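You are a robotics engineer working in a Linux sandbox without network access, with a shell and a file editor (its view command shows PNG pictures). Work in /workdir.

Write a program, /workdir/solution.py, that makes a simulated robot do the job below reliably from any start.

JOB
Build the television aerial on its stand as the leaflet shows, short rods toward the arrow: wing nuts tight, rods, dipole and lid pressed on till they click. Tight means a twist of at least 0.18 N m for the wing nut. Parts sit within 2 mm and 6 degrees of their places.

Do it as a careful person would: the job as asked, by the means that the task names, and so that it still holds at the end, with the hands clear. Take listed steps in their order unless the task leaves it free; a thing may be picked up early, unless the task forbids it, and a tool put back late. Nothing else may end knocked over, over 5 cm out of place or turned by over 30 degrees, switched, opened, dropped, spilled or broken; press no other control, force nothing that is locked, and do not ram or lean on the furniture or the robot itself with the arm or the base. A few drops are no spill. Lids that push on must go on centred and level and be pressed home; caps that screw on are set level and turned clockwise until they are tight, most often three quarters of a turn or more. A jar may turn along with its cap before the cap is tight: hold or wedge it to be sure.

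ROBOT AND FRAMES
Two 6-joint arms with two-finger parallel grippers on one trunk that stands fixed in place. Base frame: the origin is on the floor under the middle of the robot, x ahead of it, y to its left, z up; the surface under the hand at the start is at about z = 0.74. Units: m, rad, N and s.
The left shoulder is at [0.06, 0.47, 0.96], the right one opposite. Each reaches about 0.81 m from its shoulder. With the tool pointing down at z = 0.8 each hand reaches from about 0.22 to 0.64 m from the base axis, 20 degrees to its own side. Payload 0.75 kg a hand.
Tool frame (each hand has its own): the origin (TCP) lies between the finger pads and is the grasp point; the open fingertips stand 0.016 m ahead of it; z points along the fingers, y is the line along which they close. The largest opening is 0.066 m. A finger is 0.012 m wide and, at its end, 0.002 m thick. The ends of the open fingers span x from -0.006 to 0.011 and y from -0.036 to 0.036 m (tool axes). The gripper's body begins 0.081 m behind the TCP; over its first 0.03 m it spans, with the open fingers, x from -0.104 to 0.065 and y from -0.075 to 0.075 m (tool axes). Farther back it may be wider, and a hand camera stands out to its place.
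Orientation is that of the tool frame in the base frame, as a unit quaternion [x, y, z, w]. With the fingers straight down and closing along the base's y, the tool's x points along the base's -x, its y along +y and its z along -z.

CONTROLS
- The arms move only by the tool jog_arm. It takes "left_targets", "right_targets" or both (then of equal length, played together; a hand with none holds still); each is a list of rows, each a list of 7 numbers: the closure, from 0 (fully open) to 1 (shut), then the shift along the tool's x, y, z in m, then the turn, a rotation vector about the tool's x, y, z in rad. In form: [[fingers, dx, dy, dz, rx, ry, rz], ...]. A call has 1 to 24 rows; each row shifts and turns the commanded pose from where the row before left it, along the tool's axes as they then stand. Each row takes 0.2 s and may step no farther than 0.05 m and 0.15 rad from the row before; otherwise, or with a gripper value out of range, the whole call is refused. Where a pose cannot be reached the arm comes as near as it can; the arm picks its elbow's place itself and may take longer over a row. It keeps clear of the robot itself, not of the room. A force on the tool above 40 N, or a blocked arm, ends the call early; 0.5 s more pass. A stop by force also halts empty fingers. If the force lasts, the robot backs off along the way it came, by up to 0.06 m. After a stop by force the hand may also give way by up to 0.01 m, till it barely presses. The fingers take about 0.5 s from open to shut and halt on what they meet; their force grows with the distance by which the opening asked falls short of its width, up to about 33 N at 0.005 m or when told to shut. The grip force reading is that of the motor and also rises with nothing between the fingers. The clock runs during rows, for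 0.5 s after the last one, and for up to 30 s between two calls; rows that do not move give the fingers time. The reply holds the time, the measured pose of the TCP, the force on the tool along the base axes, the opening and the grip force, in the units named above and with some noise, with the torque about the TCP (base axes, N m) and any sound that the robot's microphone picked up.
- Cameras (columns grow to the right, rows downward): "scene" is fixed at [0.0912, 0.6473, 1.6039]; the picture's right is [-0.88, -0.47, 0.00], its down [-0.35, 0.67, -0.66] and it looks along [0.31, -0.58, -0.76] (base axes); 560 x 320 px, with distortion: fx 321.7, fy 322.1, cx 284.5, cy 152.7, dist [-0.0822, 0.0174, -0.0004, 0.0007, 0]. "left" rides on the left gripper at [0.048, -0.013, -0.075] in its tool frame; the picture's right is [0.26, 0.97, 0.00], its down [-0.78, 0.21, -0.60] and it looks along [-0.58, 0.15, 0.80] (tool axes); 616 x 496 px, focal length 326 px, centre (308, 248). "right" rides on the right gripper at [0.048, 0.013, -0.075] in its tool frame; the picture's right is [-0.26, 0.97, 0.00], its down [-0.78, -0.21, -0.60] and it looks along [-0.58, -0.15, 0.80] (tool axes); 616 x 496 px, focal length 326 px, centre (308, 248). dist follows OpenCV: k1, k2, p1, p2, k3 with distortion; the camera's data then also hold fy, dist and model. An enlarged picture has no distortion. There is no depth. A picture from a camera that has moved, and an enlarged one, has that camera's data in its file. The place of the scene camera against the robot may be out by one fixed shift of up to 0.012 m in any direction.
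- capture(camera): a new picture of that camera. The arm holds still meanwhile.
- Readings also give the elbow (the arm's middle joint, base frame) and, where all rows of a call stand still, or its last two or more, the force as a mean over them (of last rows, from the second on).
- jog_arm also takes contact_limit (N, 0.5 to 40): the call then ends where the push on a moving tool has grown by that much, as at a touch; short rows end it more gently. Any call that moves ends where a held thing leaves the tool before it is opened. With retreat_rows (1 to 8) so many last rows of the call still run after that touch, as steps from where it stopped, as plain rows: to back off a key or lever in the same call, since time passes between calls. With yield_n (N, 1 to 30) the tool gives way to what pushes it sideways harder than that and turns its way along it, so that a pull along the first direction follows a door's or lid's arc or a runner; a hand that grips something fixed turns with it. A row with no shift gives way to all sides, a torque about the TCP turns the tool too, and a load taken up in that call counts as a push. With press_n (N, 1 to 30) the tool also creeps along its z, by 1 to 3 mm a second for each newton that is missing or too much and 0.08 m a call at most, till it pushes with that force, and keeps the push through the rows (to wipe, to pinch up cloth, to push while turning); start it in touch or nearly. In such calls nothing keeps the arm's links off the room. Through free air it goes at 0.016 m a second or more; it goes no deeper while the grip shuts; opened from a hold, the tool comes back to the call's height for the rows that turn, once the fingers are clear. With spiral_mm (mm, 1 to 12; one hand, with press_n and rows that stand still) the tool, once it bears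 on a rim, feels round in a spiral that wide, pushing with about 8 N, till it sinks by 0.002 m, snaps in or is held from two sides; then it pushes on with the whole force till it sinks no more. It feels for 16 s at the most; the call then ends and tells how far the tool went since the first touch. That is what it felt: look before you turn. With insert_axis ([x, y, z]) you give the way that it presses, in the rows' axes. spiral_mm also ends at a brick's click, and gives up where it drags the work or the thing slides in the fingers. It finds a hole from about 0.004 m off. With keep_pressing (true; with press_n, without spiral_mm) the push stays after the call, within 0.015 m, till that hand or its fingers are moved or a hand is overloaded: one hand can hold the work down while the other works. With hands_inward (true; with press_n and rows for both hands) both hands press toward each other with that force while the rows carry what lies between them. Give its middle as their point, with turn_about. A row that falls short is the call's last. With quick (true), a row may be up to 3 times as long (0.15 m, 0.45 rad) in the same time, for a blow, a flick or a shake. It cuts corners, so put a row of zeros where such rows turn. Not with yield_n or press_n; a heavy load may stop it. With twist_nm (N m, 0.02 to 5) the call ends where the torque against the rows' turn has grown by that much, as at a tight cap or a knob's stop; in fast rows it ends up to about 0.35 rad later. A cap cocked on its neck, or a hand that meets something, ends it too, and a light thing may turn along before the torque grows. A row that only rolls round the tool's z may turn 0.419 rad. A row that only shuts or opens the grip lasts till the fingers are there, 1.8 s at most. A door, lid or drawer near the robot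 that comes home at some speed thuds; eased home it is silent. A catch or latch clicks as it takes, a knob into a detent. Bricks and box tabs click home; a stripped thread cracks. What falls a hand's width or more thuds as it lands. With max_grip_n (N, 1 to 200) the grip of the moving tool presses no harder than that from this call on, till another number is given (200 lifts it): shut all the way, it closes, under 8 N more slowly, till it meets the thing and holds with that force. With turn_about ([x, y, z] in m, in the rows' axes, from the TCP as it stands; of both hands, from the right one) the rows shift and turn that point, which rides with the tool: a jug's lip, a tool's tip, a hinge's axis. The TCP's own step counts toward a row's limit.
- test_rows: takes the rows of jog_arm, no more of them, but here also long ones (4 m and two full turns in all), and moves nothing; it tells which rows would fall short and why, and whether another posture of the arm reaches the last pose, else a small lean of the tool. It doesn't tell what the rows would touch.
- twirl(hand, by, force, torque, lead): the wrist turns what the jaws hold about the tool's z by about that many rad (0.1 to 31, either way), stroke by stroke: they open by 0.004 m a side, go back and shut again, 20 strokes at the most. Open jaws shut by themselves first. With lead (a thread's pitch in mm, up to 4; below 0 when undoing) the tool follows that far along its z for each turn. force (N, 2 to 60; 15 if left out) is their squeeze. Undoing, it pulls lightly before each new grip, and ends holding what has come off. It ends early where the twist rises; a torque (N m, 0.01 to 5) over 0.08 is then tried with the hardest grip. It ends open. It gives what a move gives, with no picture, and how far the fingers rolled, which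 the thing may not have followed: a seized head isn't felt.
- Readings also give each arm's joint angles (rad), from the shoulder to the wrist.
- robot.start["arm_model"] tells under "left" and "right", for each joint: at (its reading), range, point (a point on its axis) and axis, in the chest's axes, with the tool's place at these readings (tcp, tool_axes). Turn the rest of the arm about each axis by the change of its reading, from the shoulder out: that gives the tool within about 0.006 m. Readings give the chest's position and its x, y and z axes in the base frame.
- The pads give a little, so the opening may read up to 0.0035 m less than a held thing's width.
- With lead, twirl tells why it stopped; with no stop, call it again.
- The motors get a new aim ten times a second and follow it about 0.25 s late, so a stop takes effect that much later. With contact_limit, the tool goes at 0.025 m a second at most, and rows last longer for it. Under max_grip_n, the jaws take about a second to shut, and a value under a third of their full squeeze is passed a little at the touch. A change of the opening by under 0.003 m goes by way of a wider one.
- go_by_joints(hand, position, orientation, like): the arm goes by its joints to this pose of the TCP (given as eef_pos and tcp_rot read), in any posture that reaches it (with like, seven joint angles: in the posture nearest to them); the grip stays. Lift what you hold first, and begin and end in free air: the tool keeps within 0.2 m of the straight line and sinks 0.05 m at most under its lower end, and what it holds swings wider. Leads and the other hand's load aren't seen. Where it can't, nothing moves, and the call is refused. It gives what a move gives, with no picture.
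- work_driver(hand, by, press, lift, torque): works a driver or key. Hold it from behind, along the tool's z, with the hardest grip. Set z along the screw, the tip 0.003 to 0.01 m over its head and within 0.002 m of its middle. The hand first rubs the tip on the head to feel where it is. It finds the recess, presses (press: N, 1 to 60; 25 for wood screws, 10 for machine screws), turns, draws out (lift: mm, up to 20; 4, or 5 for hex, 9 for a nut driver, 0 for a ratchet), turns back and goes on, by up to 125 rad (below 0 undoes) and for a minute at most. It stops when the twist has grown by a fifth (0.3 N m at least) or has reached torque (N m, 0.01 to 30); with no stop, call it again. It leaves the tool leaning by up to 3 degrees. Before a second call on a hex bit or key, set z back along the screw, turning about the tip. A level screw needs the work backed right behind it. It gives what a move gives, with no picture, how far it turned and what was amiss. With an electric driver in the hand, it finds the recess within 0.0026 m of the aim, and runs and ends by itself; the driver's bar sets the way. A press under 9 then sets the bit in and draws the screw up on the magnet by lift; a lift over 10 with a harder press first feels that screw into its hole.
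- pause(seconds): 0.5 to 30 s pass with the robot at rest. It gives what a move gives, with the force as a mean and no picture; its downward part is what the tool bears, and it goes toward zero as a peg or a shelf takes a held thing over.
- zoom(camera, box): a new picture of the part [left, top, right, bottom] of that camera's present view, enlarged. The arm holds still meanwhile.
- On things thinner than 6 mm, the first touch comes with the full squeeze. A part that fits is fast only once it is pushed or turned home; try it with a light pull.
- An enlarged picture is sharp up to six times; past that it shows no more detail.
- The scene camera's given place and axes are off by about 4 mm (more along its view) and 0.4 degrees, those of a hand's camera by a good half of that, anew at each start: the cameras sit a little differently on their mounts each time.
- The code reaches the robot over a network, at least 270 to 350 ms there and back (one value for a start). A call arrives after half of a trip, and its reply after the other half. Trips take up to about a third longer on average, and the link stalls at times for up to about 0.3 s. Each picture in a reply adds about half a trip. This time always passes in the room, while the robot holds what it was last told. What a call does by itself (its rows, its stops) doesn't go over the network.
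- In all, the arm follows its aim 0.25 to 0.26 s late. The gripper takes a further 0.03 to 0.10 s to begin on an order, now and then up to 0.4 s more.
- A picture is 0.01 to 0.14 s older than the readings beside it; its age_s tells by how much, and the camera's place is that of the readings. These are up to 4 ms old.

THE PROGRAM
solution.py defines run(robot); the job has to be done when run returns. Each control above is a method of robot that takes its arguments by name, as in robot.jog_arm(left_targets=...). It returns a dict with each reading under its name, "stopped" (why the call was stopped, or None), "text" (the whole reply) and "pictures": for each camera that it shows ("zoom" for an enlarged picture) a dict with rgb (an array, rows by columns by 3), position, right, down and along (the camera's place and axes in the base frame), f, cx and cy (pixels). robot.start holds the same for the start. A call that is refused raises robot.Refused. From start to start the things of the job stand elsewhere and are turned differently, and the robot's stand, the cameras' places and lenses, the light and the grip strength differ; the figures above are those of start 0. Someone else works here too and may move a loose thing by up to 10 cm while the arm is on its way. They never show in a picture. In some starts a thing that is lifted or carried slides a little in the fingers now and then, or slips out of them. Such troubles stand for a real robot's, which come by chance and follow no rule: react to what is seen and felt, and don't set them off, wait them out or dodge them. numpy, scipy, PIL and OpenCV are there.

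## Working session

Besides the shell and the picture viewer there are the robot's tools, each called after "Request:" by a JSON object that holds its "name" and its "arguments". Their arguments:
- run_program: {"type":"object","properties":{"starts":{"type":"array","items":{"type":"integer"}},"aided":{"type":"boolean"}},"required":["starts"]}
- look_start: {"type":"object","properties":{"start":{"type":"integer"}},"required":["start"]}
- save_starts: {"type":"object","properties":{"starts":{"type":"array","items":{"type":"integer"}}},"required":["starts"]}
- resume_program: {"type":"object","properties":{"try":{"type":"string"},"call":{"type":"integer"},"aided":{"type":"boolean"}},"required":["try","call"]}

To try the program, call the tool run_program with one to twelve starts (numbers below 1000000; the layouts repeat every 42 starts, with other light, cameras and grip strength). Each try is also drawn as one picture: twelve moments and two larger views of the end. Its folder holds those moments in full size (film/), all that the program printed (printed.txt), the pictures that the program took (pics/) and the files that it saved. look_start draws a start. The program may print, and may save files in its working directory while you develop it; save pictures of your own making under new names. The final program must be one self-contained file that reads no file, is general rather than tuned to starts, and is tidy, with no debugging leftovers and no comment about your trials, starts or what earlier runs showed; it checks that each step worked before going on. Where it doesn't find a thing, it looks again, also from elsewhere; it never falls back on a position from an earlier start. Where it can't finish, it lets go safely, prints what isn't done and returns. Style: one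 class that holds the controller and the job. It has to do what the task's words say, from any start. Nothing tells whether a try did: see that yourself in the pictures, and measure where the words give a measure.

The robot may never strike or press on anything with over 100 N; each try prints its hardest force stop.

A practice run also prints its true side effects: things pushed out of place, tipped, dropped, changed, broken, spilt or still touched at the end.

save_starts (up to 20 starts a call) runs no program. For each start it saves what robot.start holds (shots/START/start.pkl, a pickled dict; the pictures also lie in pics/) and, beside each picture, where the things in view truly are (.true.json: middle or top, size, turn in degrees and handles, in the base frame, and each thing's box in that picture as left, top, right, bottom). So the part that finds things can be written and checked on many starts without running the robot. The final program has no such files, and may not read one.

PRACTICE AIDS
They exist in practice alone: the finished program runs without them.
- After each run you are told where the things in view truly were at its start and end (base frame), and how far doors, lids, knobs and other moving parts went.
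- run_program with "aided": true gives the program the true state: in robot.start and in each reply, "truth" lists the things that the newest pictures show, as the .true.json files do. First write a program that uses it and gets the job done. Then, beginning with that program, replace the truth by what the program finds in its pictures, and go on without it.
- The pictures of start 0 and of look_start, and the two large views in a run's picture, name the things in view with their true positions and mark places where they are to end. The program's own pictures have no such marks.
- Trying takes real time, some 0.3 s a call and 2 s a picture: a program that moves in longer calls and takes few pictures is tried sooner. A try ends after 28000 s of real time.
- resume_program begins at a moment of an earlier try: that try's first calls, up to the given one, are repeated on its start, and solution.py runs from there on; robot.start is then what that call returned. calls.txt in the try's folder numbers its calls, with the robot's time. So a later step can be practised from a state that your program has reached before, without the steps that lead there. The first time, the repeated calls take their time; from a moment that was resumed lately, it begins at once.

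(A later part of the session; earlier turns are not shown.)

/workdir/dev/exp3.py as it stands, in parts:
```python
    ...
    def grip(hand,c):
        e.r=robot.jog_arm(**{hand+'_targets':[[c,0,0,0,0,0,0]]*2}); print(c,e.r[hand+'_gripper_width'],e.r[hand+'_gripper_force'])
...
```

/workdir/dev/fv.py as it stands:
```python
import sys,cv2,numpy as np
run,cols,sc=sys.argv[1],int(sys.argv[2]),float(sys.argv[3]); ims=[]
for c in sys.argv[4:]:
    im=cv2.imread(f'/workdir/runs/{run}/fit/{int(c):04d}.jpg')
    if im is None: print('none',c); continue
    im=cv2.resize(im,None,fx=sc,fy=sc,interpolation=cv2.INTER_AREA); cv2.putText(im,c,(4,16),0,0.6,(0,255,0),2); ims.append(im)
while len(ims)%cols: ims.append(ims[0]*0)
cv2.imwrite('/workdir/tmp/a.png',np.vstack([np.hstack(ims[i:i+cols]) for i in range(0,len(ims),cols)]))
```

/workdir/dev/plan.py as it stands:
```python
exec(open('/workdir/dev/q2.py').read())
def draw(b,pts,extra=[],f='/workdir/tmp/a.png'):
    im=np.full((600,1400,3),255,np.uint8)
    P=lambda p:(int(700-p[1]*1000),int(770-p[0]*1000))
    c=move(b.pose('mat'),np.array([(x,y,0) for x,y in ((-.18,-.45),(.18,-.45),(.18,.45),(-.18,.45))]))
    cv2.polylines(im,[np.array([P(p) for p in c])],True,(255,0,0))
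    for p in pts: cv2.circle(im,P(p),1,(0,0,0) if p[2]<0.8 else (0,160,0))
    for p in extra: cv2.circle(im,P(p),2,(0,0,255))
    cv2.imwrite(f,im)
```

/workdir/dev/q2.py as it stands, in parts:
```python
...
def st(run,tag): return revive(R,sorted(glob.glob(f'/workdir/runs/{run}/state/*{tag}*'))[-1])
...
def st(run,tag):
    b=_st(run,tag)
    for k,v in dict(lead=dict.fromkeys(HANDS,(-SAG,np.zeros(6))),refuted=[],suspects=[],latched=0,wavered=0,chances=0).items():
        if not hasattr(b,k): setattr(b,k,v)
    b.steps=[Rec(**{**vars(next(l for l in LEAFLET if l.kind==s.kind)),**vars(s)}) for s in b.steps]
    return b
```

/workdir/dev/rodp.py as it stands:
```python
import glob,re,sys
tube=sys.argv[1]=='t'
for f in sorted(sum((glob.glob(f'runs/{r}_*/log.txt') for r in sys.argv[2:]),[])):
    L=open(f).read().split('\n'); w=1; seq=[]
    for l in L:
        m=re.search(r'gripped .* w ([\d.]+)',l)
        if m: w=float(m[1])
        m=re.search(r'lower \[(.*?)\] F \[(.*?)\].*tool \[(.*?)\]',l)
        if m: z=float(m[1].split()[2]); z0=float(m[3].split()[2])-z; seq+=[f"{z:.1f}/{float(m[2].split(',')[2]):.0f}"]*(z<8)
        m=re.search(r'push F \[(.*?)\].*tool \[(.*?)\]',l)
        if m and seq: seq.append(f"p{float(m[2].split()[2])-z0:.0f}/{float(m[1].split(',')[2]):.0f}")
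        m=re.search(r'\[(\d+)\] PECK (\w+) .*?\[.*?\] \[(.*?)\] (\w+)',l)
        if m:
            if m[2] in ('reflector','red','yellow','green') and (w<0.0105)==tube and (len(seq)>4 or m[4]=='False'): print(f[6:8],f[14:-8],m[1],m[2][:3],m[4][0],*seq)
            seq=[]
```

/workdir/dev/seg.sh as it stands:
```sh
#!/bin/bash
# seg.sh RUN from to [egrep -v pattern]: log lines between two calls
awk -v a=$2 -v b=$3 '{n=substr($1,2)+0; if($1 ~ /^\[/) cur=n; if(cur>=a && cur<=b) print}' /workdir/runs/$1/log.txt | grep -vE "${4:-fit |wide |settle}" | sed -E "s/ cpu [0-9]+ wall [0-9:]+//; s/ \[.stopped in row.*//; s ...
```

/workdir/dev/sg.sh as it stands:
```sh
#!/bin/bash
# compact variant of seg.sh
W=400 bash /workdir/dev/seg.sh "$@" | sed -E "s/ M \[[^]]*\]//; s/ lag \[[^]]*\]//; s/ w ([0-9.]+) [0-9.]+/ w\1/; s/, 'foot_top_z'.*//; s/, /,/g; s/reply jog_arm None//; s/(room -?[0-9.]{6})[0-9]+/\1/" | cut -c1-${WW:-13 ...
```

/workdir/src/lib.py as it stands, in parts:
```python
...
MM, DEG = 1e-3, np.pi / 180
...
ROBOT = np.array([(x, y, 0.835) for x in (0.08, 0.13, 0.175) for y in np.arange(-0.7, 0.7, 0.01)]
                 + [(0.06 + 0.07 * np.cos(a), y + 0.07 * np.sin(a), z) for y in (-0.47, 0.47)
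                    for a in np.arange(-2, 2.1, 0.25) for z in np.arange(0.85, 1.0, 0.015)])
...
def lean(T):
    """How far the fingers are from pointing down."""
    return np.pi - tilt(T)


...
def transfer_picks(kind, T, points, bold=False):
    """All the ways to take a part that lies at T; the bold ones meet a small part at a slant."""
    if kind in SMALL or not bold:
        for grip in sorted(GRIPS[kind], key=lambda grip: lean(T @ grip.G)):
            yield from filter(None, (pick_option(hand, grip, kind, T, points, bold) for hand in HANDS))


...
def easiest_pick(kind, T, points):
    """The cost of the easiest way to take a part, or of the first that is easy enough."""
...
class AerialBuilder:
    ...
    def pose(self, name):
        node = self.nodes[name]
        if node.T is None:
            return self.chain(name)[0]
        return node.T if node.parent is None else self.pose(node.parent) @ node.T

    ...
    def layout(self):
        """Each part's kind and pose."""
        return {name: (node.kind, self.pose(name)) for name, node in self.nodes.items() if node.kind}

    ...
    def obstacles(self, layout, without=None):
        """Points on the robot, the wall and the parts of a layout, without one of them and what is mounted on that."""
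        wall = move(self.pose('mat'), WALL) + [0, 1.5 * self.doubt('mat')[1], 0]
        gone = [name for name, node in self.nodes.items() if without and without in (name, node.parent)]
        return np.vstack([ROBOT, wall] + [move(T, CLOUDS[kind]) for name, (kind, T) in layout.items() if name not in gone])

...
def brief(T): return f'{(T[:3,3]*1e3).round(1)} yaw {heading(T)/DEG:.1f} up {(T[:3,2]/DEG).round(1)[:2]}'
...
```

```bash
cd /workdir; WW=170 bash dev/sg.sh 041_start27 790 880 "fit |wide |settle|spot|vantage|doubt \[.*\]$" | head -110
```

```text
[791] lower [0.8 0.5 26.5 -2.1 -0.4 0.1] F [-6.5,-9.1,-0.4] w0.0127 tool [457.3 -7.6 895.2]
[792] lower [-0.8 0.7 22.3 -2.2 -0.2 0.2] F [-4.4,-3.3,0.5] w0.0127 tool [457.5 -6.1 891.]
[793] lower [-0.1 0.4 17.8 -2.3 -0.4 -0.2] F [-3.9,-5.3,-0.4] w0.0127 tool [457.3 -6.6 886.5]
[794] lower [-0. 0.2 10.4 -2.7 -0.9 -0.] F [-1.4,-3.1,0.8] w0.0127 tool [457.3 -6.5 879.2]
[795] lower [-1. 0.5 8.8 -2.6 -0.7 0.1] F [2.2,3.5,1.4] w0.0127 tool [457.5 -5.6 877.5]
[796] lower [-0.7 0.5 7.6 -2.5 -0.8 0.2] F [3.4,7.9,9.2] w0.0127 tool [457.5 -5.9 876.3]
[796] PECK red 2 [0. 0.] [-0.7 0.5 7.6 -2.5 -0.8 0.2] False 0.0
[797] relaxed F [2.6,8.0,7.6] w0.0127 tool [456.8 -5.6 875.5]
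[798] relaxed F [3.8,7.7,1.2] w0.0127 tool [455.7 -5.3 871.7]
[801] in hand 4 deeper -0.7
[806] lower [1.5 0. 9. 0.9 0. -0.1] F [-6.7,-9.8,-1.5] w0.0127 tool [454.2 -8.4 877.6]
[807] lower [0.4 0.2 7. 0.9 0.2 -0.2] F [-4.8,-9.0,-0.1] w0.0127 tool [454.4 -7.3 875.6]
[808] lower [-1. 1. 5.9 0.9 0.4 -0.1] F [0.0,-1.5,0.4] w0.0127 tool [455.2 -6. 874.5]
[809] lower [-1.9 1.2 4.5 1.1 0.7 -0.2] F [0.8,1.7,2.3] w0.0127 tool [455.3 -5.3 873.1]
[810]  ['heard: snap']
[810] lower [-1.2 0.8 -0.5 0.8 0.3 -0.2] F [-6.9,-9.8,1.0] w0.0127 tool [455. -5.8 868.1]
[810] PECK red 2 [0. -1.2] [-1.2 -0.4 -0.5 0.8 0.3 -0.2] True 7.8
[811] TRUTH {'long director rod',[0.462,-0.005,0.85],-90.0,4
[812] relaxed F [-3.0,-5.3,-1.2] w0.0127 tool [454.9 -5.9 868.]
[813] relaxed F [1.3,1.6,-2.2] w0.0127 tool [454.8 -6. 868.1]
[814]  ['heard: pop']
[816] CHECKPOINT set red 2 t 1472.2
[817] PLACED red 2 True [0. 0.1 -1.8 -0.2 -0.7 0.1] False 1
[817] TRUTH {'long director rod',[0.462,-0.006,0.849],-90.0,0
[817] PRESS HOME red 2 ('right',np.float64(0.7))
[817] travel right 28 spare 0.0 4
[818]  ['heard: pop']
[825]  ['heard: snap']
[827] push F [-2.0,-2.9,3.4] w0.0 tool [465.4 -6.4 880.6]
[828] push F [-1.4,-3.0,5.9] w0.0 tool [465.2 -6.4 880.4]
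[829] push F [-0.1,-1.9,6.4] w0.0 tool [465.1 -6.5 880.4]
[830] push F [-0.2,0.6,9.9] w0.0 tool [465.1 -6.8 880.2]
[831] push F [3.6,3.9,13.0] w0.0 tool [465. -6.7 880.1]
[832] relaxed F [-1.8,-2.3,7.1] w0.0 tool [465.1 -6.5 880.2]
[834] CHECKPOINT done red 2 t 1499.2
[834] REFASTEN ['dipole','lid','red 2','reflector 3','reflector 2','reflector 1'] 1
[834] travel right 28 spare 0.0 2
[836] travel left 34 spare 0.0 3
[839] PLACED dipole True [0.1 -0.1 -2.1 -0.1 1.7 -0.7] True 1
[839] TRUTH {'folded dipole',[0.462,0.051,0.852],90.0,0
[839] PRESS HOME dipole ('right',np.float64(2.3))
[839] travel left 39 spare 0.0 16
[841] travel right 32 spare 0.0 0
[848] reply jog_arm stopped in row 2 (right hand): the force on the tool passed its limit at 40 N (the readings are from after the stop)
[850]  ['heard: pop']
[853] push F [3.8,-2.8,10.6] w0.0139 tool [464.2 46. 864.]
[854] push F [3.6,-1.4,11.7] w0.0139 tool [464.1 45.9 863.9]
[855] push F [9.3,3.7,16.2] w0.0139 tool [464. 45.8 863.9]
[856] push F [11.8,3.8,17.2] w0.0139 tool [464. 45.9 863.9]
[857] push F [16.1,10.0,18.9] w0.0139 tool [463.9 45.8 863.8]
[858] push F [17.9,12.7,19.0] w0.014 tool [463.8 44.9 861.2]
[859] push F [9.4,5.4,17.5] w0.0139 tool [463.6 44.6 860.8]
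[860] push F [18.4,13.5,22.7] w0.0139 tool [463.6 44.4 860.]
[861] push F [20.7,16.8,25.4] w0.014 tool [463.3 43.9 859.2]
[862] relaxed F [-2.1,-3.0,7.9] w0.014 tool [463. 44.2 859.2]
[864] travel right 32 spare 0.0 0
[866] travel right 31 spare 0.0 0
[869] PLACED dipole False False False 2
[869] TRUTH {'folded dipole',[0.479,0.082,0.848],101.0,54
[869] travel right 31 spare 0.0 0
[871] travel right 33 spare 0.0 0
[874] PLACED dipole False False False 2
[874] TRUTH {'folded dipole',[0.479,0.082,0.848],99.0,54
[874] travel right 33 spare 0.0 0
[876] travel right 32 spare 0.0 0
[879] PLACED dipole False False False 2
[879] TRUTH {'folded dipole',[0.478,0.082,0.848],99.0,54
[879] SETBACK RuntimeError('the dipole has not stayed on its seat') 
[880] TRUTH {'aerial stand',[0.46,-0.084,0.803],-90.0,0
[880] TRUTH {'folded dipole',[0.478,0.082,0.848],99.0,54
[880] travel right 32 spare 0.0 0
```

```bash
cd /workdir; WW=170 bash dev/sg.sh 041_start27 839 852 "spot|TRUTH" | tail -22; sed -n '816,821p;841,853p' runs/041_start27/trace.txt | cut -c1-220; python3 dev/fv.py 041_start27 3 0.7 817 820 839 844 869 874
```

```text
[839] fit lid ok score 0.68 odd 2.5 share 1.00 away [0.8 0.2 -2.7 0.5 0.3 -1.2]
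[839] fit red 2 ok score 0.55 odd 0.8 share 1.00 away [0. -0.1 -0.3 -0. 0.1 0.]
[839] fit dipole ok score 0.53 odd 2.1 share 0.45 away [0. -0.1 -2.2 -0. 1.8 -0.7]
[839] wide dipole ok score 0.54 odd 0.4 share 0.45 away [0.4 -1.1 -3.1 -0.1 1.3 -0.7]
[839] fit dipole ok score 0.53 odd 2.1 share 0.45 away [0. -0.1 -2.2 -0. 1.8 -0.7]
[839] PLACED dipole True [0.1 -0.1 -2.1 -0.1 1.7 -0.7] True 1
[839] PRESS HOME dipole ('right',np.float64(2.3))
[839] travel left 39 spare 0.0 16
[841] travel right 32 spare 0.0 0
[844] fit boom+ ok score 0.44 odd 0.6 share 0.74 away [-0.4 0.4 -0.5 -0.1 0. 0.1]
[844] wide boom+ ok score 0.45 odd 0.3 share 0.71 away [-0.4 0.3 -0.4 -0.1 0. 0.]
[844] fit boom ok score 0.46 odd 0.4 share 0.23 away [-0. 0. -0.3 0.1 0. -0.1]
[844] fit balun none
[844] fit lid ok score 0.43 odd 32.3 share 0.96 away [0.5 -0.8 1.8 3. 0.3 0.8]
[844] fit red 2 ok score 0.62 odd 5.8 share 1.00 away [0.2 0.4 -0.6 -0.2 0.1 0.1]
[844] fit dipole ok score 0.47 odd 9.2 share 0.69 away [0.3 0.1 0.6 0. -0.2 0.2]
[846] settle [-7.1 1.9 -21.5] [-1.2 1.7 1.2]
[847] settle [-7.5 -0.9 -22.5] [-1.1 1.9 0.5]
[848] reply jog_arm stopped in row 2 (right hand): the force on the tool passed its limit at 40 N (the readings are from after the stop)
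[848] settle [-7.7 -0.6 -22.] [-1.2 1.7 0.2]
[849] settle [-8.3 0.6 -20.7] [-1.4 1.5 0.4]
[850]  ['heard: pop']
816 jog_arm {'right_targets': 1} 1472.2 [0.436, -0.0006, 0.8967] [1.03, 0.85, 0.0, 0.845, -0.431, 1.288, -2.108] [0.5, -0.2, -2.7] [0.1, -0.04, 0.08] 0.036
817 capture {'camera': 'right'} None None None None None None
818 jog_arm {'right_targets': 24, 'quick': True} 1479.0 [0.4364, -0.0415, 0.9549] [0.812, 0.452, 0.0, 1.368, 0.148, 0.831, -0.379] [6.3, 6.3, 1.2] [-0.13, 0.07, 0.04] 0.0657
819 jog_arm {'right_targets': 5, 'quick': True} 1480.9 [0.4468, -0.0217, 0.912] [0.824, 0.574, 0.0, 1.311, 0.152, 0.773, -0.372] [-5.3, -5.6, -0.9] [-0.06, 0.16, 0.04] 0.0657
820 capture {'camera': 'right'} None None None None None None
821 jog_arm {'right_targets': 1} 1483.3 [0.4485, -0.0198, 0.9131] [0.824, 0.574, 0.0, 1.309, 0.152, 0.761, -0.374] [-2.8, -3.1, 0.0] [0.07, -0.07, 0.0] 0.0
841 jog_arm {'left_targets': 16, 'quick': True} 1526.5 [0.3814, 0.5016, 1.1203] [-0.113, -0.173, 0.0, 1.566, 0.024, 1.646, -0.016] [6.0, -0.4, 2.5] [0.05, -0.14, 0.01] 0.0658
842 jog_arm {'right_targets': 24, 'quick': True} 1532.1 [0.5097, -0.123, 0.9734] [0.531, 0.538, 0.0, 1.161, 0.407, 1.141, -0.798] [-7.1, -5.2, -1.6] [-0.11, 0.11, 0.07] 0.066
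843 jog_arm {'right_targets': 9, 'quick': True} 1534.7 [0.4541, 0.0266, 0.8956] [0.766, 0.785, 0.0, 1.03, 0.552, 0.929, -1.103] [-7.2, -17.6, 5.8] [-0.24, -0.06, -0.27] 0.0659
844 capture {'camera': 'right'} None None None None None None
845 jog_arm {'right_targets': 1} 1536.7 [0.4548, 0.0275, 0.8965] [0.768, 0.787, 0.0, 1.026, 0.555, 0.927, -1.103] [-5.9, -12.8, 5.2] [-0.19, -0.03, -0.2] 0.0662
846 jog_arm {'right_targets': 3} 1538.1 [0.4696, 0.0399, 0.8964] [0.75, 0.874, 0.0, 0.878, 0.593, 0.983, -1.119] [-8.3, -20.3, 16.0] [-0.08, 0.03, 0.19] 0.0661
847 jog_arm {'right_targets': 2} 1539.3 [0.47, 0.0426, 0.8974] [0.754, 0.883, 0.0, 0.86, 0.593, 0.988, -1.1] [-9.1, -23.6, 23.0] [-0.09, 0.11, 0.17] 0.0661
848 jog_arm {'right_targets': 2} 1540.8 [0.4702, 0.0423, 0.897] [0.754, 0.885, 0.0, 0.859, 0.588, 0.988, -1.093] [-3.8, -4.2, 1.1] [-0.05, -0.06, 0.02] 0.0661
849 jog_arm {'right_targets': 2} 1542.0 [0.4708, 0.0411, 0.8957] [0.754, 0.883, 0.0, 0.864, 0.585, 0.984, -1.096] [-2.6, -6.1, 10.2] [0.04, 0.16, 0.08] 0.0662
850 jog_arm {'right_targets': 2} 1543.2 [0.4739, 0.0382, 0.89] [0.749, 0.887, 0.0, 0.873, 0.581, 0.976, -1.105] [8.5, -4.1, 17.3] [-0.19, 0.09, -0.01] 0.0662
851 jog_arm {'right_targets': 3} 1544.6 [0.4752, 0.0394, 0.889] [0.747, 0.906, 0.0, 0.84, 0.574, 0.997, -1.084] [-6.8, -22.5, 21.1] [-0.05, 0.08, 0.08] 0.0662
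852 jog_arm {'right_targets': 1} 1546.0 [0.4608, 0.0481, 0.8595] [0.775, 0.953, 0.0, 0.836, 0.569, 0.988, -1.079] [4.2, -1.6, 6.5] [-0.01, -0.14, -0.04] 0.0139
853 jog_arm {'right_targets': 2} 1547.3 [0.4608, 0.0481, 0.8595] [0.773, 0.953, 0.0, 0.838, 0.571, 0.988, -1.082] [3.8, -2.8, 10.6] [0.14, -0.28, -0.16] 0.0139
```

View /workdir/tmp/a.png

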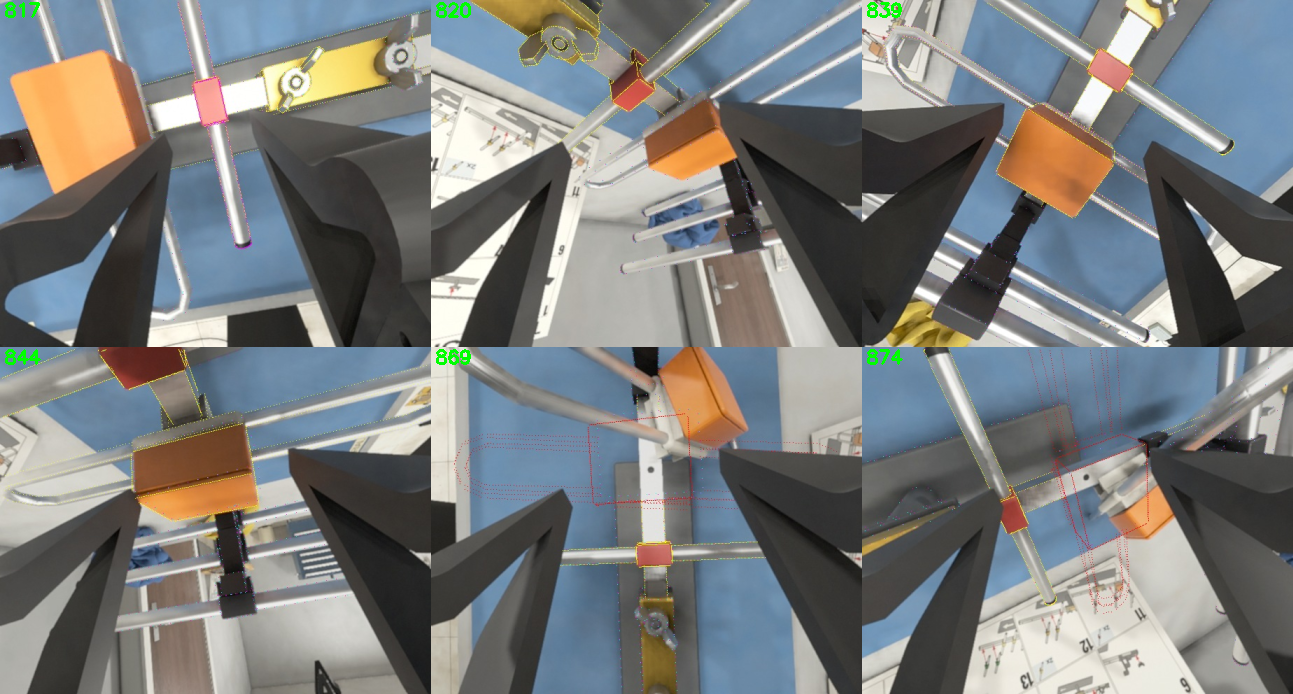

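```bash
cd /workdir/tmp; cat ../dev/q2.py | head -20; cat > q.py <<'EOF'
exec(open('/workdir/dev/plan.py').read())
for tag in ('survey','hover boom','done boom','done nut 2','done bracket'):
    b=st('041_start29',tag); T=b.pose('nut 3'); pts=b.obstacles(b.layout(),'nut 3')
    print(tag, brief(T), easiest_pick('nut',T,pts), easiest_pick('nut',T,ROBOT), [(o.hand,round(o.cost,1),round(lean(T@o.G)/DEG),o.grip.width) for o in sorted(transfer_picks('nut',T,pts),key=lambda o:o.cost)[:3]])
b=st('041_start29','done boom'); draw(b,b.obstacles(b.layout()))
EOF
python3 q.py; grep -hE "CLEARING|WAY" ../runs/041_start29/log.txt | head -14
```

```text
exec(open('/workdir/dev/q1.py').read().split("if __name__")[0])
def st(run,tag): return revive(R,sorted(glob.glob(f'/workdir/runs/{run}/state/*{tag}*'))[-1])
_st=st
def st(run,tag):
    b=_st(run,tag)
    for k,v in dict(lead=dict.fromkeys(HANDS,(-SAG,np.zeros(6))),refuted=[],suspects=[],latched=0,wavered=0,chances=0).items():
        if not hasattr(b,k): setattr(b,k,v)
    b.steps=[Rec(**{**vars(next(l for l in LEAFLET if l.kind==s.kind)),**vars(s)}) for s in b.steps]
    return b
survey [617.1  32.4 746.8] yaw 125.4 up [-0.3  0.2] inf 2.8218224720464455 []
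hover boom [616.9  32.9 746.8] yaw 125.4 up [-0.3  0.2] inf 2.7712723376011494 []
done boom [616.9  32.9 746.8] yaw 125.4 up [-0.3  0.2] inf 2.770397433658659 []
done nut 2 [617.1  33.  746.8] yaw 125.4 up [-0.3  0.2] inf 2.7876366036841764 []
done bracket [617.5  33.4 746.8] yaw 125.5 up [-0.3  0.2] inf 2.795364557334912 []
[63] WAY boom left 2.8 direct (0, 0)
[63] CLEARING nut 1 left (42, 0)
[83] WAY boom left 2.7 direct (0, 0)
[119] WAY clamp left 3.3 direct (10, 0)
[154] WAY nut 1 left 2.6 direct (28, 0)
[164] WAY nut 1 left 1.8 direct (0, 0)
[403] WAY nut 2 left 3.9 direct (-14, 0)
[515] WAY bracket left 4.4 staged (0, 0)
[533] WAY bracket right 0.8 direct (0, 0)
[571] WAY bracket right 1.4 direct (0, 0)
[633] WAY dipole right 3.7 direct (0, 0)
[668] WAY balun right 3.4 direct (0, 0)
[701] WAY balun right 3.5 direct (0, 0)
[748] WAY lid right 5.7 direct (-10, 0)
```

View /workdir/tmp/a.png

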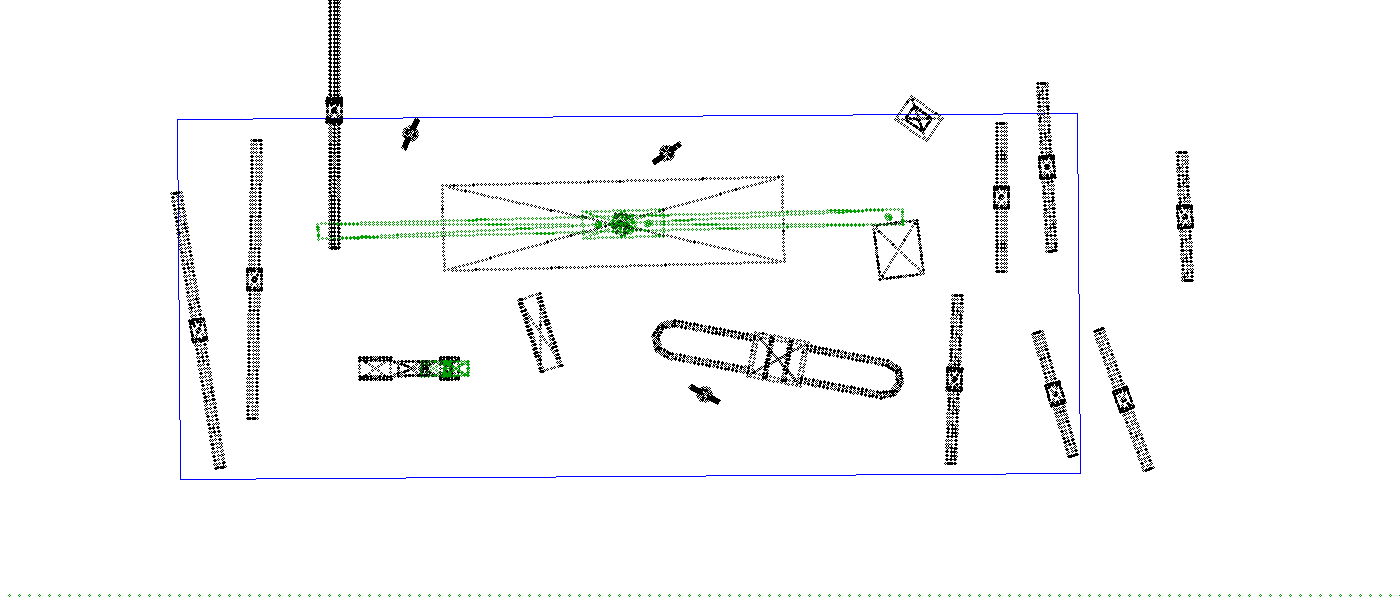

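```bash
cd /workdir; grep -hB3 "hand was stopped" runs/041_start23/log.txt runs/041_start26/log.txt | grep -v TRUTH | cut -c1-250 | head -24; echo; WW=160 bash dev/sg.sh 041_start23 715 810 "fit |wide |settle|spot|vantage|travel|TRUTH|CHECK|relaxed|likeness|doubt \[.*\]$" | head -42
```

```text
[83] mount boom left cost 1.8 ['stand']
[83] travel left 33 spare -0.5 25
[84]    reply jog_arm stopped in row 13 (left hand): the held thing left the tool; the commanded pose is now the measured one ['stopped in row 13 (left hand): the held thing left the tool; the commanded pose is now the measured one']
[84] SETBACK RuntimeError('the hand was stopped on its way') 
--
[870]    in hand 3 deeper 1.0
[870] travel right 39 spare -0.0 26
[871]    reply jog_arm stopped in row 8 (right hand): the held thing left the tool; the commanded pose is now the measured one ['stopped in row 8 (right hand): the held thing left the tool; the commanded pose is now the measured one']
[871] SETBACK RuntimeError('the hand was stopped on its way') 
--
[919] CLEARING nut 2 left (0, 24)
[919] travel left 36 spare 0.0 1
[921]    RESYNC left [-0.01 -0.06  0.11  0.02 -0.04  0.01]
[921] SETBACK RuntimeError('the hand was stopped on its way') 
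--
[957]    vantages [(0.28, [0.0, 0.0, 0.0]), (0.5, [18.0, -24.0, 0.0]), (0.52, [-24.0, -18.0, 0.0]), (0.55, [-5.0, -42.0, 0.0])] plain 0.28
[957] travel right 21 spare 0.0 11
[958]    reply jog_arm stopped in row 7 (right hand): the arm was blocked; the commanded pose is now the measured one ['stopped in row 7 (right hand): the arm was blocked; the commanded pose is now the measured one']
[958] SETBACK RuntimeError('the hand was stopped on its way') 
--
[961]    vantages [(0.28, [0.0, 0.0, 0.0]), (0.5, [18.0, -24.0, 0.0]), (0.52, [-24.0, -18.0, 0.0]), (0.55, [-5.0, -42.0, 0.0])] plain 0.28
[961] travel right 26 spare 0.0 4
[962]    reply jog_arm stopped in row 4 (right hand): the arm was blocked; the commanded pose is now the measured one ['stopped in row 4 (right hand): the arm was blocked; the commanded pose is now the measured one']
[962] SETBACK RuntimeError('the hand was stopped on its way') 

[716] grasp error [1.3 -0.7 0.6 -0.1 0.1 0.3]
[717] gripped F [-6.9,-2.9,2.9] w0.0138 tool [620.1 -254.1 772.]
[719] in hand 3 deeper 2.7
[722] SET DOWN balun True True [315.3 8.3 749.1] yaw -0.4 up [0. 0.] lean 14
[727] WAY balun left 0.6 direct (0,0)
[732] take balun left change [-2.5 -0.5 -0.9 1.1 1.2 0.6] opening 0.03 lean 15 False
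[736] grasp error [-0.3 -0.4 -0.8 0. -0.2 0.1]
[737] gripped F [0.7,0.0,2.2] w0.014 tool [313.9 16.7 773.2]
[739] in hand 2 deeper 1.0
[739] mount balun left cost 0.2 ['dipole','boom']
[745] in hand 5 deeper 6.3
[745] SETBACK RuntimeError('the balun sits badly in the fingers') 
[751] SET DOWN balun True False [315.6 84. 749.1] yaw 179.6 up [0. 0.] lean 15
[760] accepted balun 0.6 [315.4 85. 743.7] yaw -0.4 up [-1. -3.7] 1 low 741
[760] WAY balun left 0.5 direct (0,0)
[763] take balun left change [-1. 1.1 4. -2.3 1.9 -0.1] opening 0.03 lean 15 False
[768] grasp error [-0.7 -0.1 -1.5 0.2 -0.2 0.2]
[769] gripped F [-1.8,1.9,4.0] w0.014 tool [314.3 93.6 773.1]
[771] in hand 2 deeper 1.0
[771] mount balun left cost 0.2 ['dipole','boom']
[777] in hand 5 deeper 7.3
[777] SETBACK RuntimeError('the balun sits badly in the fingers') 
[783] SET DOWN balun True False [315.3 84.2 749.1] yaw 179.6 up [0. 0.] lean 14
[792] accepted balun 0.61 [314.5 84.3 746.9] yaw -0.9 up [-3.2 -3.5] 1 low 744
[792] WAY balun left 0.5 direct (0,0)
[795] take balun left change [-0.2 2. -0.4 -0.7 1.5 0.1] opening 0.03 lean 16 False
[799] grasp error [0.4 -0.2 1.3 -0.2 -0.4 0.1]
[800] gripped F [-1.3,1.4,3.8] w0.014 tool [314.6 90.5 773.]
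[802] in hand 1 deeper 1.3
[802] mount balun left cost 0.2 ['dipole','boom']
[808] in hand 4 deeper 6.3
[808] SETBACK RuntimeError('the balun sits badly in the fingers') 
```

```bash
cd /workdir; grep -hE "PECK (red 1)" runs/041_start31/log.txt | cut -c1-100; grep -hE "PECK (balun)" runs/041_start30/log.txt | cut -c1-100;  grep -hE "PECK (bracket)" runs/041_start26/log.txt | cut -c1-100 | head -12; WW=160 bash dev/sg.sh 041_start23 1152 1162 "fit |wide |spot|vantage|TRUTH|CHECK|likeness" | tail -8
```

```text
[922] PECK red 1 [0. 0.] [-0.5  0.3 -2.2 -0.5 -0.4 -0.1] False 0.0
[938] PECK red 1 [0. 0.] [-0.3  0.7 -2.   0.4  0.7 -0.1] False 0.0
[955] PECK red 1 [-1.2  0. ] [-0.7  0.4 -2.  -1.3  1.3  0.1] False 0.2
[973] PECK red 1 [1.2 0. ] [-0.2  0.2 -2.1  0.2  0.7  0.1] False 0.2
[988] PECK red 1 [-2.4  0. ] [-1.7  0.5 -2.  -0.5  0.7  0. ] False 0.1
[1003] PECK red 1 [2.4 0. ] [ 3.5  0.9  2.4  0.1 -0.5  0.1] False 0.0
[1020] PECK red 1 [-3.6  0. ] [-1.2  0.2 -1.4  0.5 -0.2 -0.1] False 3.7
[1035] PECK red 1 [3.6 0. ] [ 6.2  0.3  2.   0.4 -1.4 -0. ] False 0.3
[1053] PECK red 1 [-1.2  0. ] [-0.8 -0.3 -2.  -1.1  1.2 -0.1] False 4.0
[1071] PECK red 1 [1.2 0. ] [-0.4  0.8 -1.6  2.   0.5  0.2] False 3.8
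[1120] PECK red 1 [0. 0.] [-0.9  0.6 -2.5 -1.   0.7  0. ] False 0.0
[1135] PECK red 1 [0. 0.] [-0.6  1.1 -2.3  0.2  0.9  0.4] False 0.0
[1150] PECK red 1 [-1.2  0. ] [-0.1  0.8 -2.3 -0.7  0.2 -0.2] True 0.0
[658] PECK balun [0. 0.] [ 0.6 -0.9  5.  -0.5  0.4  0. ] False 0.0
[668] PECK balun [0. 0.] [ 0.2 -0.4  4.7 -1.2 -0.2 -0.3] False 0.2
[679] PECK balun [ 0.  -1.2] [ 0.4 -1.1  5.3  0.3  0.1 -0.4] False 0.1
[691] PECK balun [0.  1.2] [ 0.5  1.4  4.7 -1.2 -0.4 -0.1] False 0.5
[703] PECK balun [-1.2  0. ] [-0.8  2.1  4.  -0.8 -0.5  0.3] False 1.4
[714] PECK balun [1.2 0. ] [ 1.1 -0.1  5.  -0.5  0.2 -0. ] False 0.3
[726] PECK balun [-1.2 -1.2] [-1.2 -1.9  4.8 -1.9  0.3 -0.3] False 0.4
[736] PECK balun [1.2 1.2] [ 1.3  0.6  5.2  0.4 -0.2 -0.2] False 0.0
[747] PECK balun [ 1.2 -1.2] [ 1.9 -1.6  4.5 -1.3  2.2 -0.3] False 0.5
[758] PECK balun [-1.2  1.2] [-1.2  0.8  5.  -1.  -0.6  0. ] False 0.0
[804] PECK balun [0. 0.] [-1.2  0.4  5.   0.5  0.2 -0.2] False 0.0
[815] PECK balun [0. 0.] [-1.3  0.2  5.1  1.4 -0.6  0. ] False 0.0
[829] PECK balun [ 0.  -1.2] [-1.9 -1.7  0.3  5.  -1.6 -0.1] False 4.9
[1006] PECK bracket [0. 0.] [ 2.4  0.3 13.5 -0.2 -0.1 -0.1] False 0.0
[1016] PECK bracket [0. 0.] [ 0.3  1.  13.6  0.5  0.3  0.1] False 0.1
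[1028] PECK bracket [ 0.  -1.2] [ 1.9  1.  12.  -0.5 -0.1 -0.1] False 0.2
[1038] PECK bracket [0.  1.2] [ 0.6  0.7 12.6 -1.1  0.8 -0.1] False 0.0
[1051] PECK bracket [-1.2  0. ] [ 1.1  3.1 11.  -0.2 -0.1 -0.3] False 0.4
[1062] PECK bracket [1.2 0. ] [ 2.7  1.3 12.  -0.7  0.5  0.1] False 0.1
[1074] PECK bracket [-1.2 -1.2] [ 1.3  1.7 10.6  0.2  0.1 -0.1] False 1.4
[1087] PECK bracket [1.2 1.2] [ 1.7  3.9  9.6 -0.1 -2.3  0.1] False 3.1
[1100] PECK bracket [ 1.2 -1.2] [ 1.6 -0.3 10.6 -1.4 -1.4 -0.5] False 3.1
[1113] PECK bracket [-1.2  1.2] [ 0.4  2.5  8.1  0.2  0.5 -0.2] False 6.6
[1170] PECK bracket [0. 0.] [ 1.4  1.8 11.2 -0.2  0.3 -0.1] False 0.0
[1180] PECK bracket [0. 0.] [ 1.3  0.8 11.6  0.3 -2.9 -0. ] False 0.8
[1154] settle [-0.3 -0.5 0.6] [0.4 -0. 0.1]
[1155] grasp error [1. 1. -1. -0.2 0.1 0.3]
[1156] gripped F [-1.2,-1.3,2.9] w0.0129 tool [373.7 -316.6 777.3]
[1158] in hand 2 deeper -0.4
[1158] mount red 1 right cost 2.6 ['boom','stand','clamp','nut 2']
[1158] travel right 53 spare 0.0 12
[1162] doubt [0.3 0.3 0.7 0.4 0.9 0.2]
[1162] SETBACK RuntimeError('the place is out of reach') 
```

```bash
cd /workdir; python3 dev/rodp.py c 041 | grep " F" | cut -c1-110 | head -60; sed -n '955,972p' runs/041_start26/trace.txt | cut -c1-200; python3 dev/fv.py 041_start23 3 0.7 739 742 745 771 777 808
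```

```text
41 10 923 red F
41 10 937 red F
41 10 950 red F 7.7/7 7.8/5 7.2/6
41 10 966 red F 5.3/1 1.8/0 0.7/3 0.6/5 0.3/10 p0/12
41 23 1178 red F 3.2/3 3.1/-1 1.5/2 -0.8/10 p-1/7 p-1/4 p-1/15
41 23 1311 gre F
41 24 949 red F
41 24 962 red F
41 24 974 red F
41 25 760 red F 5.6/1 5.5/5 5.4/12
41 25 864 yel F 6.6/2 6.5/5 6.4/6 6.5/8
41 25 968 gre F 5.8/0 5.6/3 5.5/7 p6/9 p5/13
41 27 783 red F 7.8/0 7.6/-0 7.4/1
41 27 796 red F 7.6/9
41 27 1553 gre F 6.3/1 3.3/2 0.6/4 -0.5/7 -0.7/10 p-1/12
41 28 1066 red F 5.3/4 4.0/4 1.7/4 0.9/8 p1/8 p1/14
41 28 1078 red F
41 28 1091 red F
41 28 1138 red F 7.0/2 6.2/4 5.9/5 5.5/8 p2/7 p-2/6
41 28 1155 red F 7.8/1 5.1/-0 3.0/1 2.7/5 2.2/6 2.1/6 p-2/7
41 28 1171 red F 6.8/2 6.1/2 6.0/4 5.4/8 p5/10 p5/13
41 28 1188 red F 5.8/3 5.5/4 5.5/6 5.6/9 p5/10 p4/13
41 28 1203 red F 5.6/1 5.5/4 5.3/5 5.2/7 p5/9 p5/13
41 28 1215 red F 5.2/1 5.1/4 4.8/6 4.4/7 p-3/5
41 28 1231 red F 7.3/0 3.1/2 2.2/3 2.0/5 2.1/6 p2/9 p2/12
41 28 1279 red F 6.3/2 6.0/3 5.9/6 6.1/8
41 28 1295 red F 5.5/1 5.5/2 5.4/5 5.5/8 p4/11 p-2/4 p-2/8
41 28 1311 red F 6.2/4 6.1/6 6.0/8 p6/10 p6/13
41 28 1328 red F 7.7/1 4.8/1 2.8/1 2.3/3 -0.3/3 -2.2/3
41 28 1344 red F 5.5/1 5.1/1 5.1/5 5.3/6 p5/8 p-3/8
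41 28 1361 red F 7.6/2 5.5/1 5.9/4 5.8/4 5.7/7 p6/8 p6/10 p6/12
41 28 1374 red F 7.2/2 5.3/2 5.0/4 4.6/6 -2.3/4
41 28 1389 red F 4.9/-0 2.5/0 2.5/2 2.0/6 1.9/6 p2/10 p2/14
41 28 1403 red F 7.8/2 4.8/2 4.5/6 4.2/6 -0.3/4 -2.9/6
41 28 1421 red F 4.7/1 2.3/2 2.2/3 2.0/5 2.1/7 p2/11 p2/12
41 28 1470 red F 7.2/1 7.0/2 6.5/3 6.5/4 6.0/6 p6/11 p6/11 p5/13
41 28 1486 red F 6.0/2 6.0/4 5.6/4 5.0/6 p4/8 p-2/6
41 28 1499 red F 5.7/-1 2.1/1 1.9/3 1.5/4 -2.1/3
41 28 1514 red F 6.9/2 6.4/2 6.3/5 6.2/8
41 28 1531 red F 5.8/0 4.9/4 5.0/5 5.1/6 p4/6 p-2/6
41 28 1548 red F 7.9/-1 7.2/0 6.0/1 5.2/3 5.1/6 5.3/7 p5/8 p4/12
41 28 1565 red F 5.8/1 5.6/5 5.5/6 5.5/8 p5/10 p5/12
41 28 1582 red F 5.9/0 5.7/2 4.8/4 5.0/5 p4/9 p2/10 p2/10 p1/15
41 28 1597 red F 5.6/2 4.2/4 4.1/7 p2/8 p2/9 p2/14
41 28 1792 gre F
41 29 1335 gre F 7.1/1 6.8/5 6.4/7
41 30 1125 red F
41 30 1137 red F
41 30 1207 yel F
41 31 683 ref F 4.8/-0 1.9/2 0.5/3 0.1/7 p-0/7 p-0/11
41 31 698 ref F 5.8/1 1.6/-1 0.6/3 0.3/6 0.1/9 p0/12
41 31 712 ref F 5.0/1 2.3/-0 1.4/3 0.1/4 -0.1/9 p-0/11
41 31 726 ref F 6.1/2 4.4/3 3.7/5 0.6/7 0.6/9 p1/12
41 31 741 ref F 6.6/0 5.9/4 5.7/8 p1/2 p0/8 p0/11
41 31 755 ref F 6.1/2 6.0/5 5.8/8 p6/11 p6/12
41 31 768 ref F 7.2/2 5.9/5 5.8/9 p6/12
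41 31 780 ref F 6.6/2 5.9/5 5.8/7 p6/11 p6/12
41 31 922 red F 5.1/0 2.9/0 2.1/2 1.1/1 0.6/4 -0.3/7 p-2/8 p-2/11
41 31 938 red F 5.6/-1 4.4/0 3.3/1 0.2/2 -1.9/3 -1.9/6 -2.0/8
41 31 955 red F 6.9/1 4.5/2 -0.1/1 -2.0/5 -1.9/6 -1.9/7 -2.0/10
955 jog_arm {'right_targets': 1} 2222.2 [0.5538, -0.0013, 0.8686] [0.646, 0.871, 0.0, 1.068, 0.791, 0.578, -1.056] [-6.8, -6.7, 1.7] [0.09, -0.01, -0.2] 0.0134
956 jog_arm {'right_targets': 1} 2223.2 [0.5537, -0.0015, 0.8691] [0.641, 0.88, 0.0, 1.042, 0.778, 0.614, -1.042] [-1.4, 2.0, -5.4] [0.19, -0.31, -0.4] 0.0134
957 capture {'camera': 'right'} None None None None None None
958 jog_arm {'right_targets': 23, 'quick': True} 2226.6 [0.5453, -0.0125, 0.8704] [0.634, 0.881, 0.0, 0.976, 0.616, 0.775, -0.873] [-2.1, -4.7, 2.5] [-0.35, 0.03, -0.07] 0.0133
959 capture {'camera': 'scene'} None
960 jog_arm {'right_targets': 2} 2228.4 [0.5453, -0.0124, 0.8703] [0.634, 0.881, 0.0, 0.976, 0.62, 0.775, -0.876] [-5.1, -3.8, -2.5] [0.05, -0.24, -0.13] 0.0133
961 jog_arm {'right_targets': 4} 2230.0 [0.5413, -0.0146, 0.8702] [0.637, 0.881, 0.0, 0.965, 0.585, 0.812, -0.838] [1.0, 1.9, -19.3] [0.17, -0.43, -0.25] 0.0134
962 jog_arm {'right_targets': 24, 'quick': True} 2231.7 [0.5343, -0.025, 0.8705] [0.627, 0.843, 0.0, 1.031, 0.606, 0.812, -0.855] [-15.2, -13.3, -0.2] [-0.02, -0.09, -0.16] 0.0134
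963 capture {'camera': 'scene'} None
964 jog_arm {'right_targets': 2} 2233.4 [0.5347, -0.0249, 0.8706] [0.627, 0.845, 0.0, 1.028, 0.599, 0.813, -0.85] [-4.3, -5.3, -3.0] [-0.25, 0.17, 0.06] 0.0134
965 jog_arm {'right_targets': 4} 2235.0 [0.5324, -0.0256, 0.8706] [0.632, 0.845, 0.0, 1.019, 0.571, 0.834, -0.827] [1.2, 1.7, -17.2] [0.16, -0.43, -0.23] 0.0134
966 jog_arm {'right_targets': 24, 'quick': True} 2236.7 [0.5246, -0.0365, 0.8708] [0.618, 0.808, 0.0, 1.086, 0.597, 0.841, -0.855] [-12.0, -10.9, -0.1] [0.03, -0.21, -0.19] 0.0134
967 capture {'camera': 'scene'} None
968 jog_arm {'right_targets': 24, 'quick': True} 2239.9 [0.513, -0.046, 0.8755] [0.632, 0.822, 0.0, 0.99, 0.454, 1.025, -0.702] [-1.4, -1.2, -10.8] [-0.26, -0.03, 0.08] 0.0132
969 capture {'camera': 'scene'} None
970 jog_arm {'right_targets': 24, 'quick': True} 2242.9 [0.5167, -0.0457, 0.9501] [0.621, 0.782, 0.0, 0.82, 0.435, 1.211, -0.614] [-4.8, -2.9, -0.1] [-0.07, 0.01, 0.01] 0.0001
971 capture {'camera': 'scene'} None
972 jog_arm {'right_targets': 18, 'quick': True} 2247.8 [0.5136, -0.0445, 0.9387] [0.709, 0.742, 0.0, 0.895, 0.154, 1.119, 2.506] [5.9, 4.5, -0.2] [-0.03, 0.13, 0.02] 0.066
```

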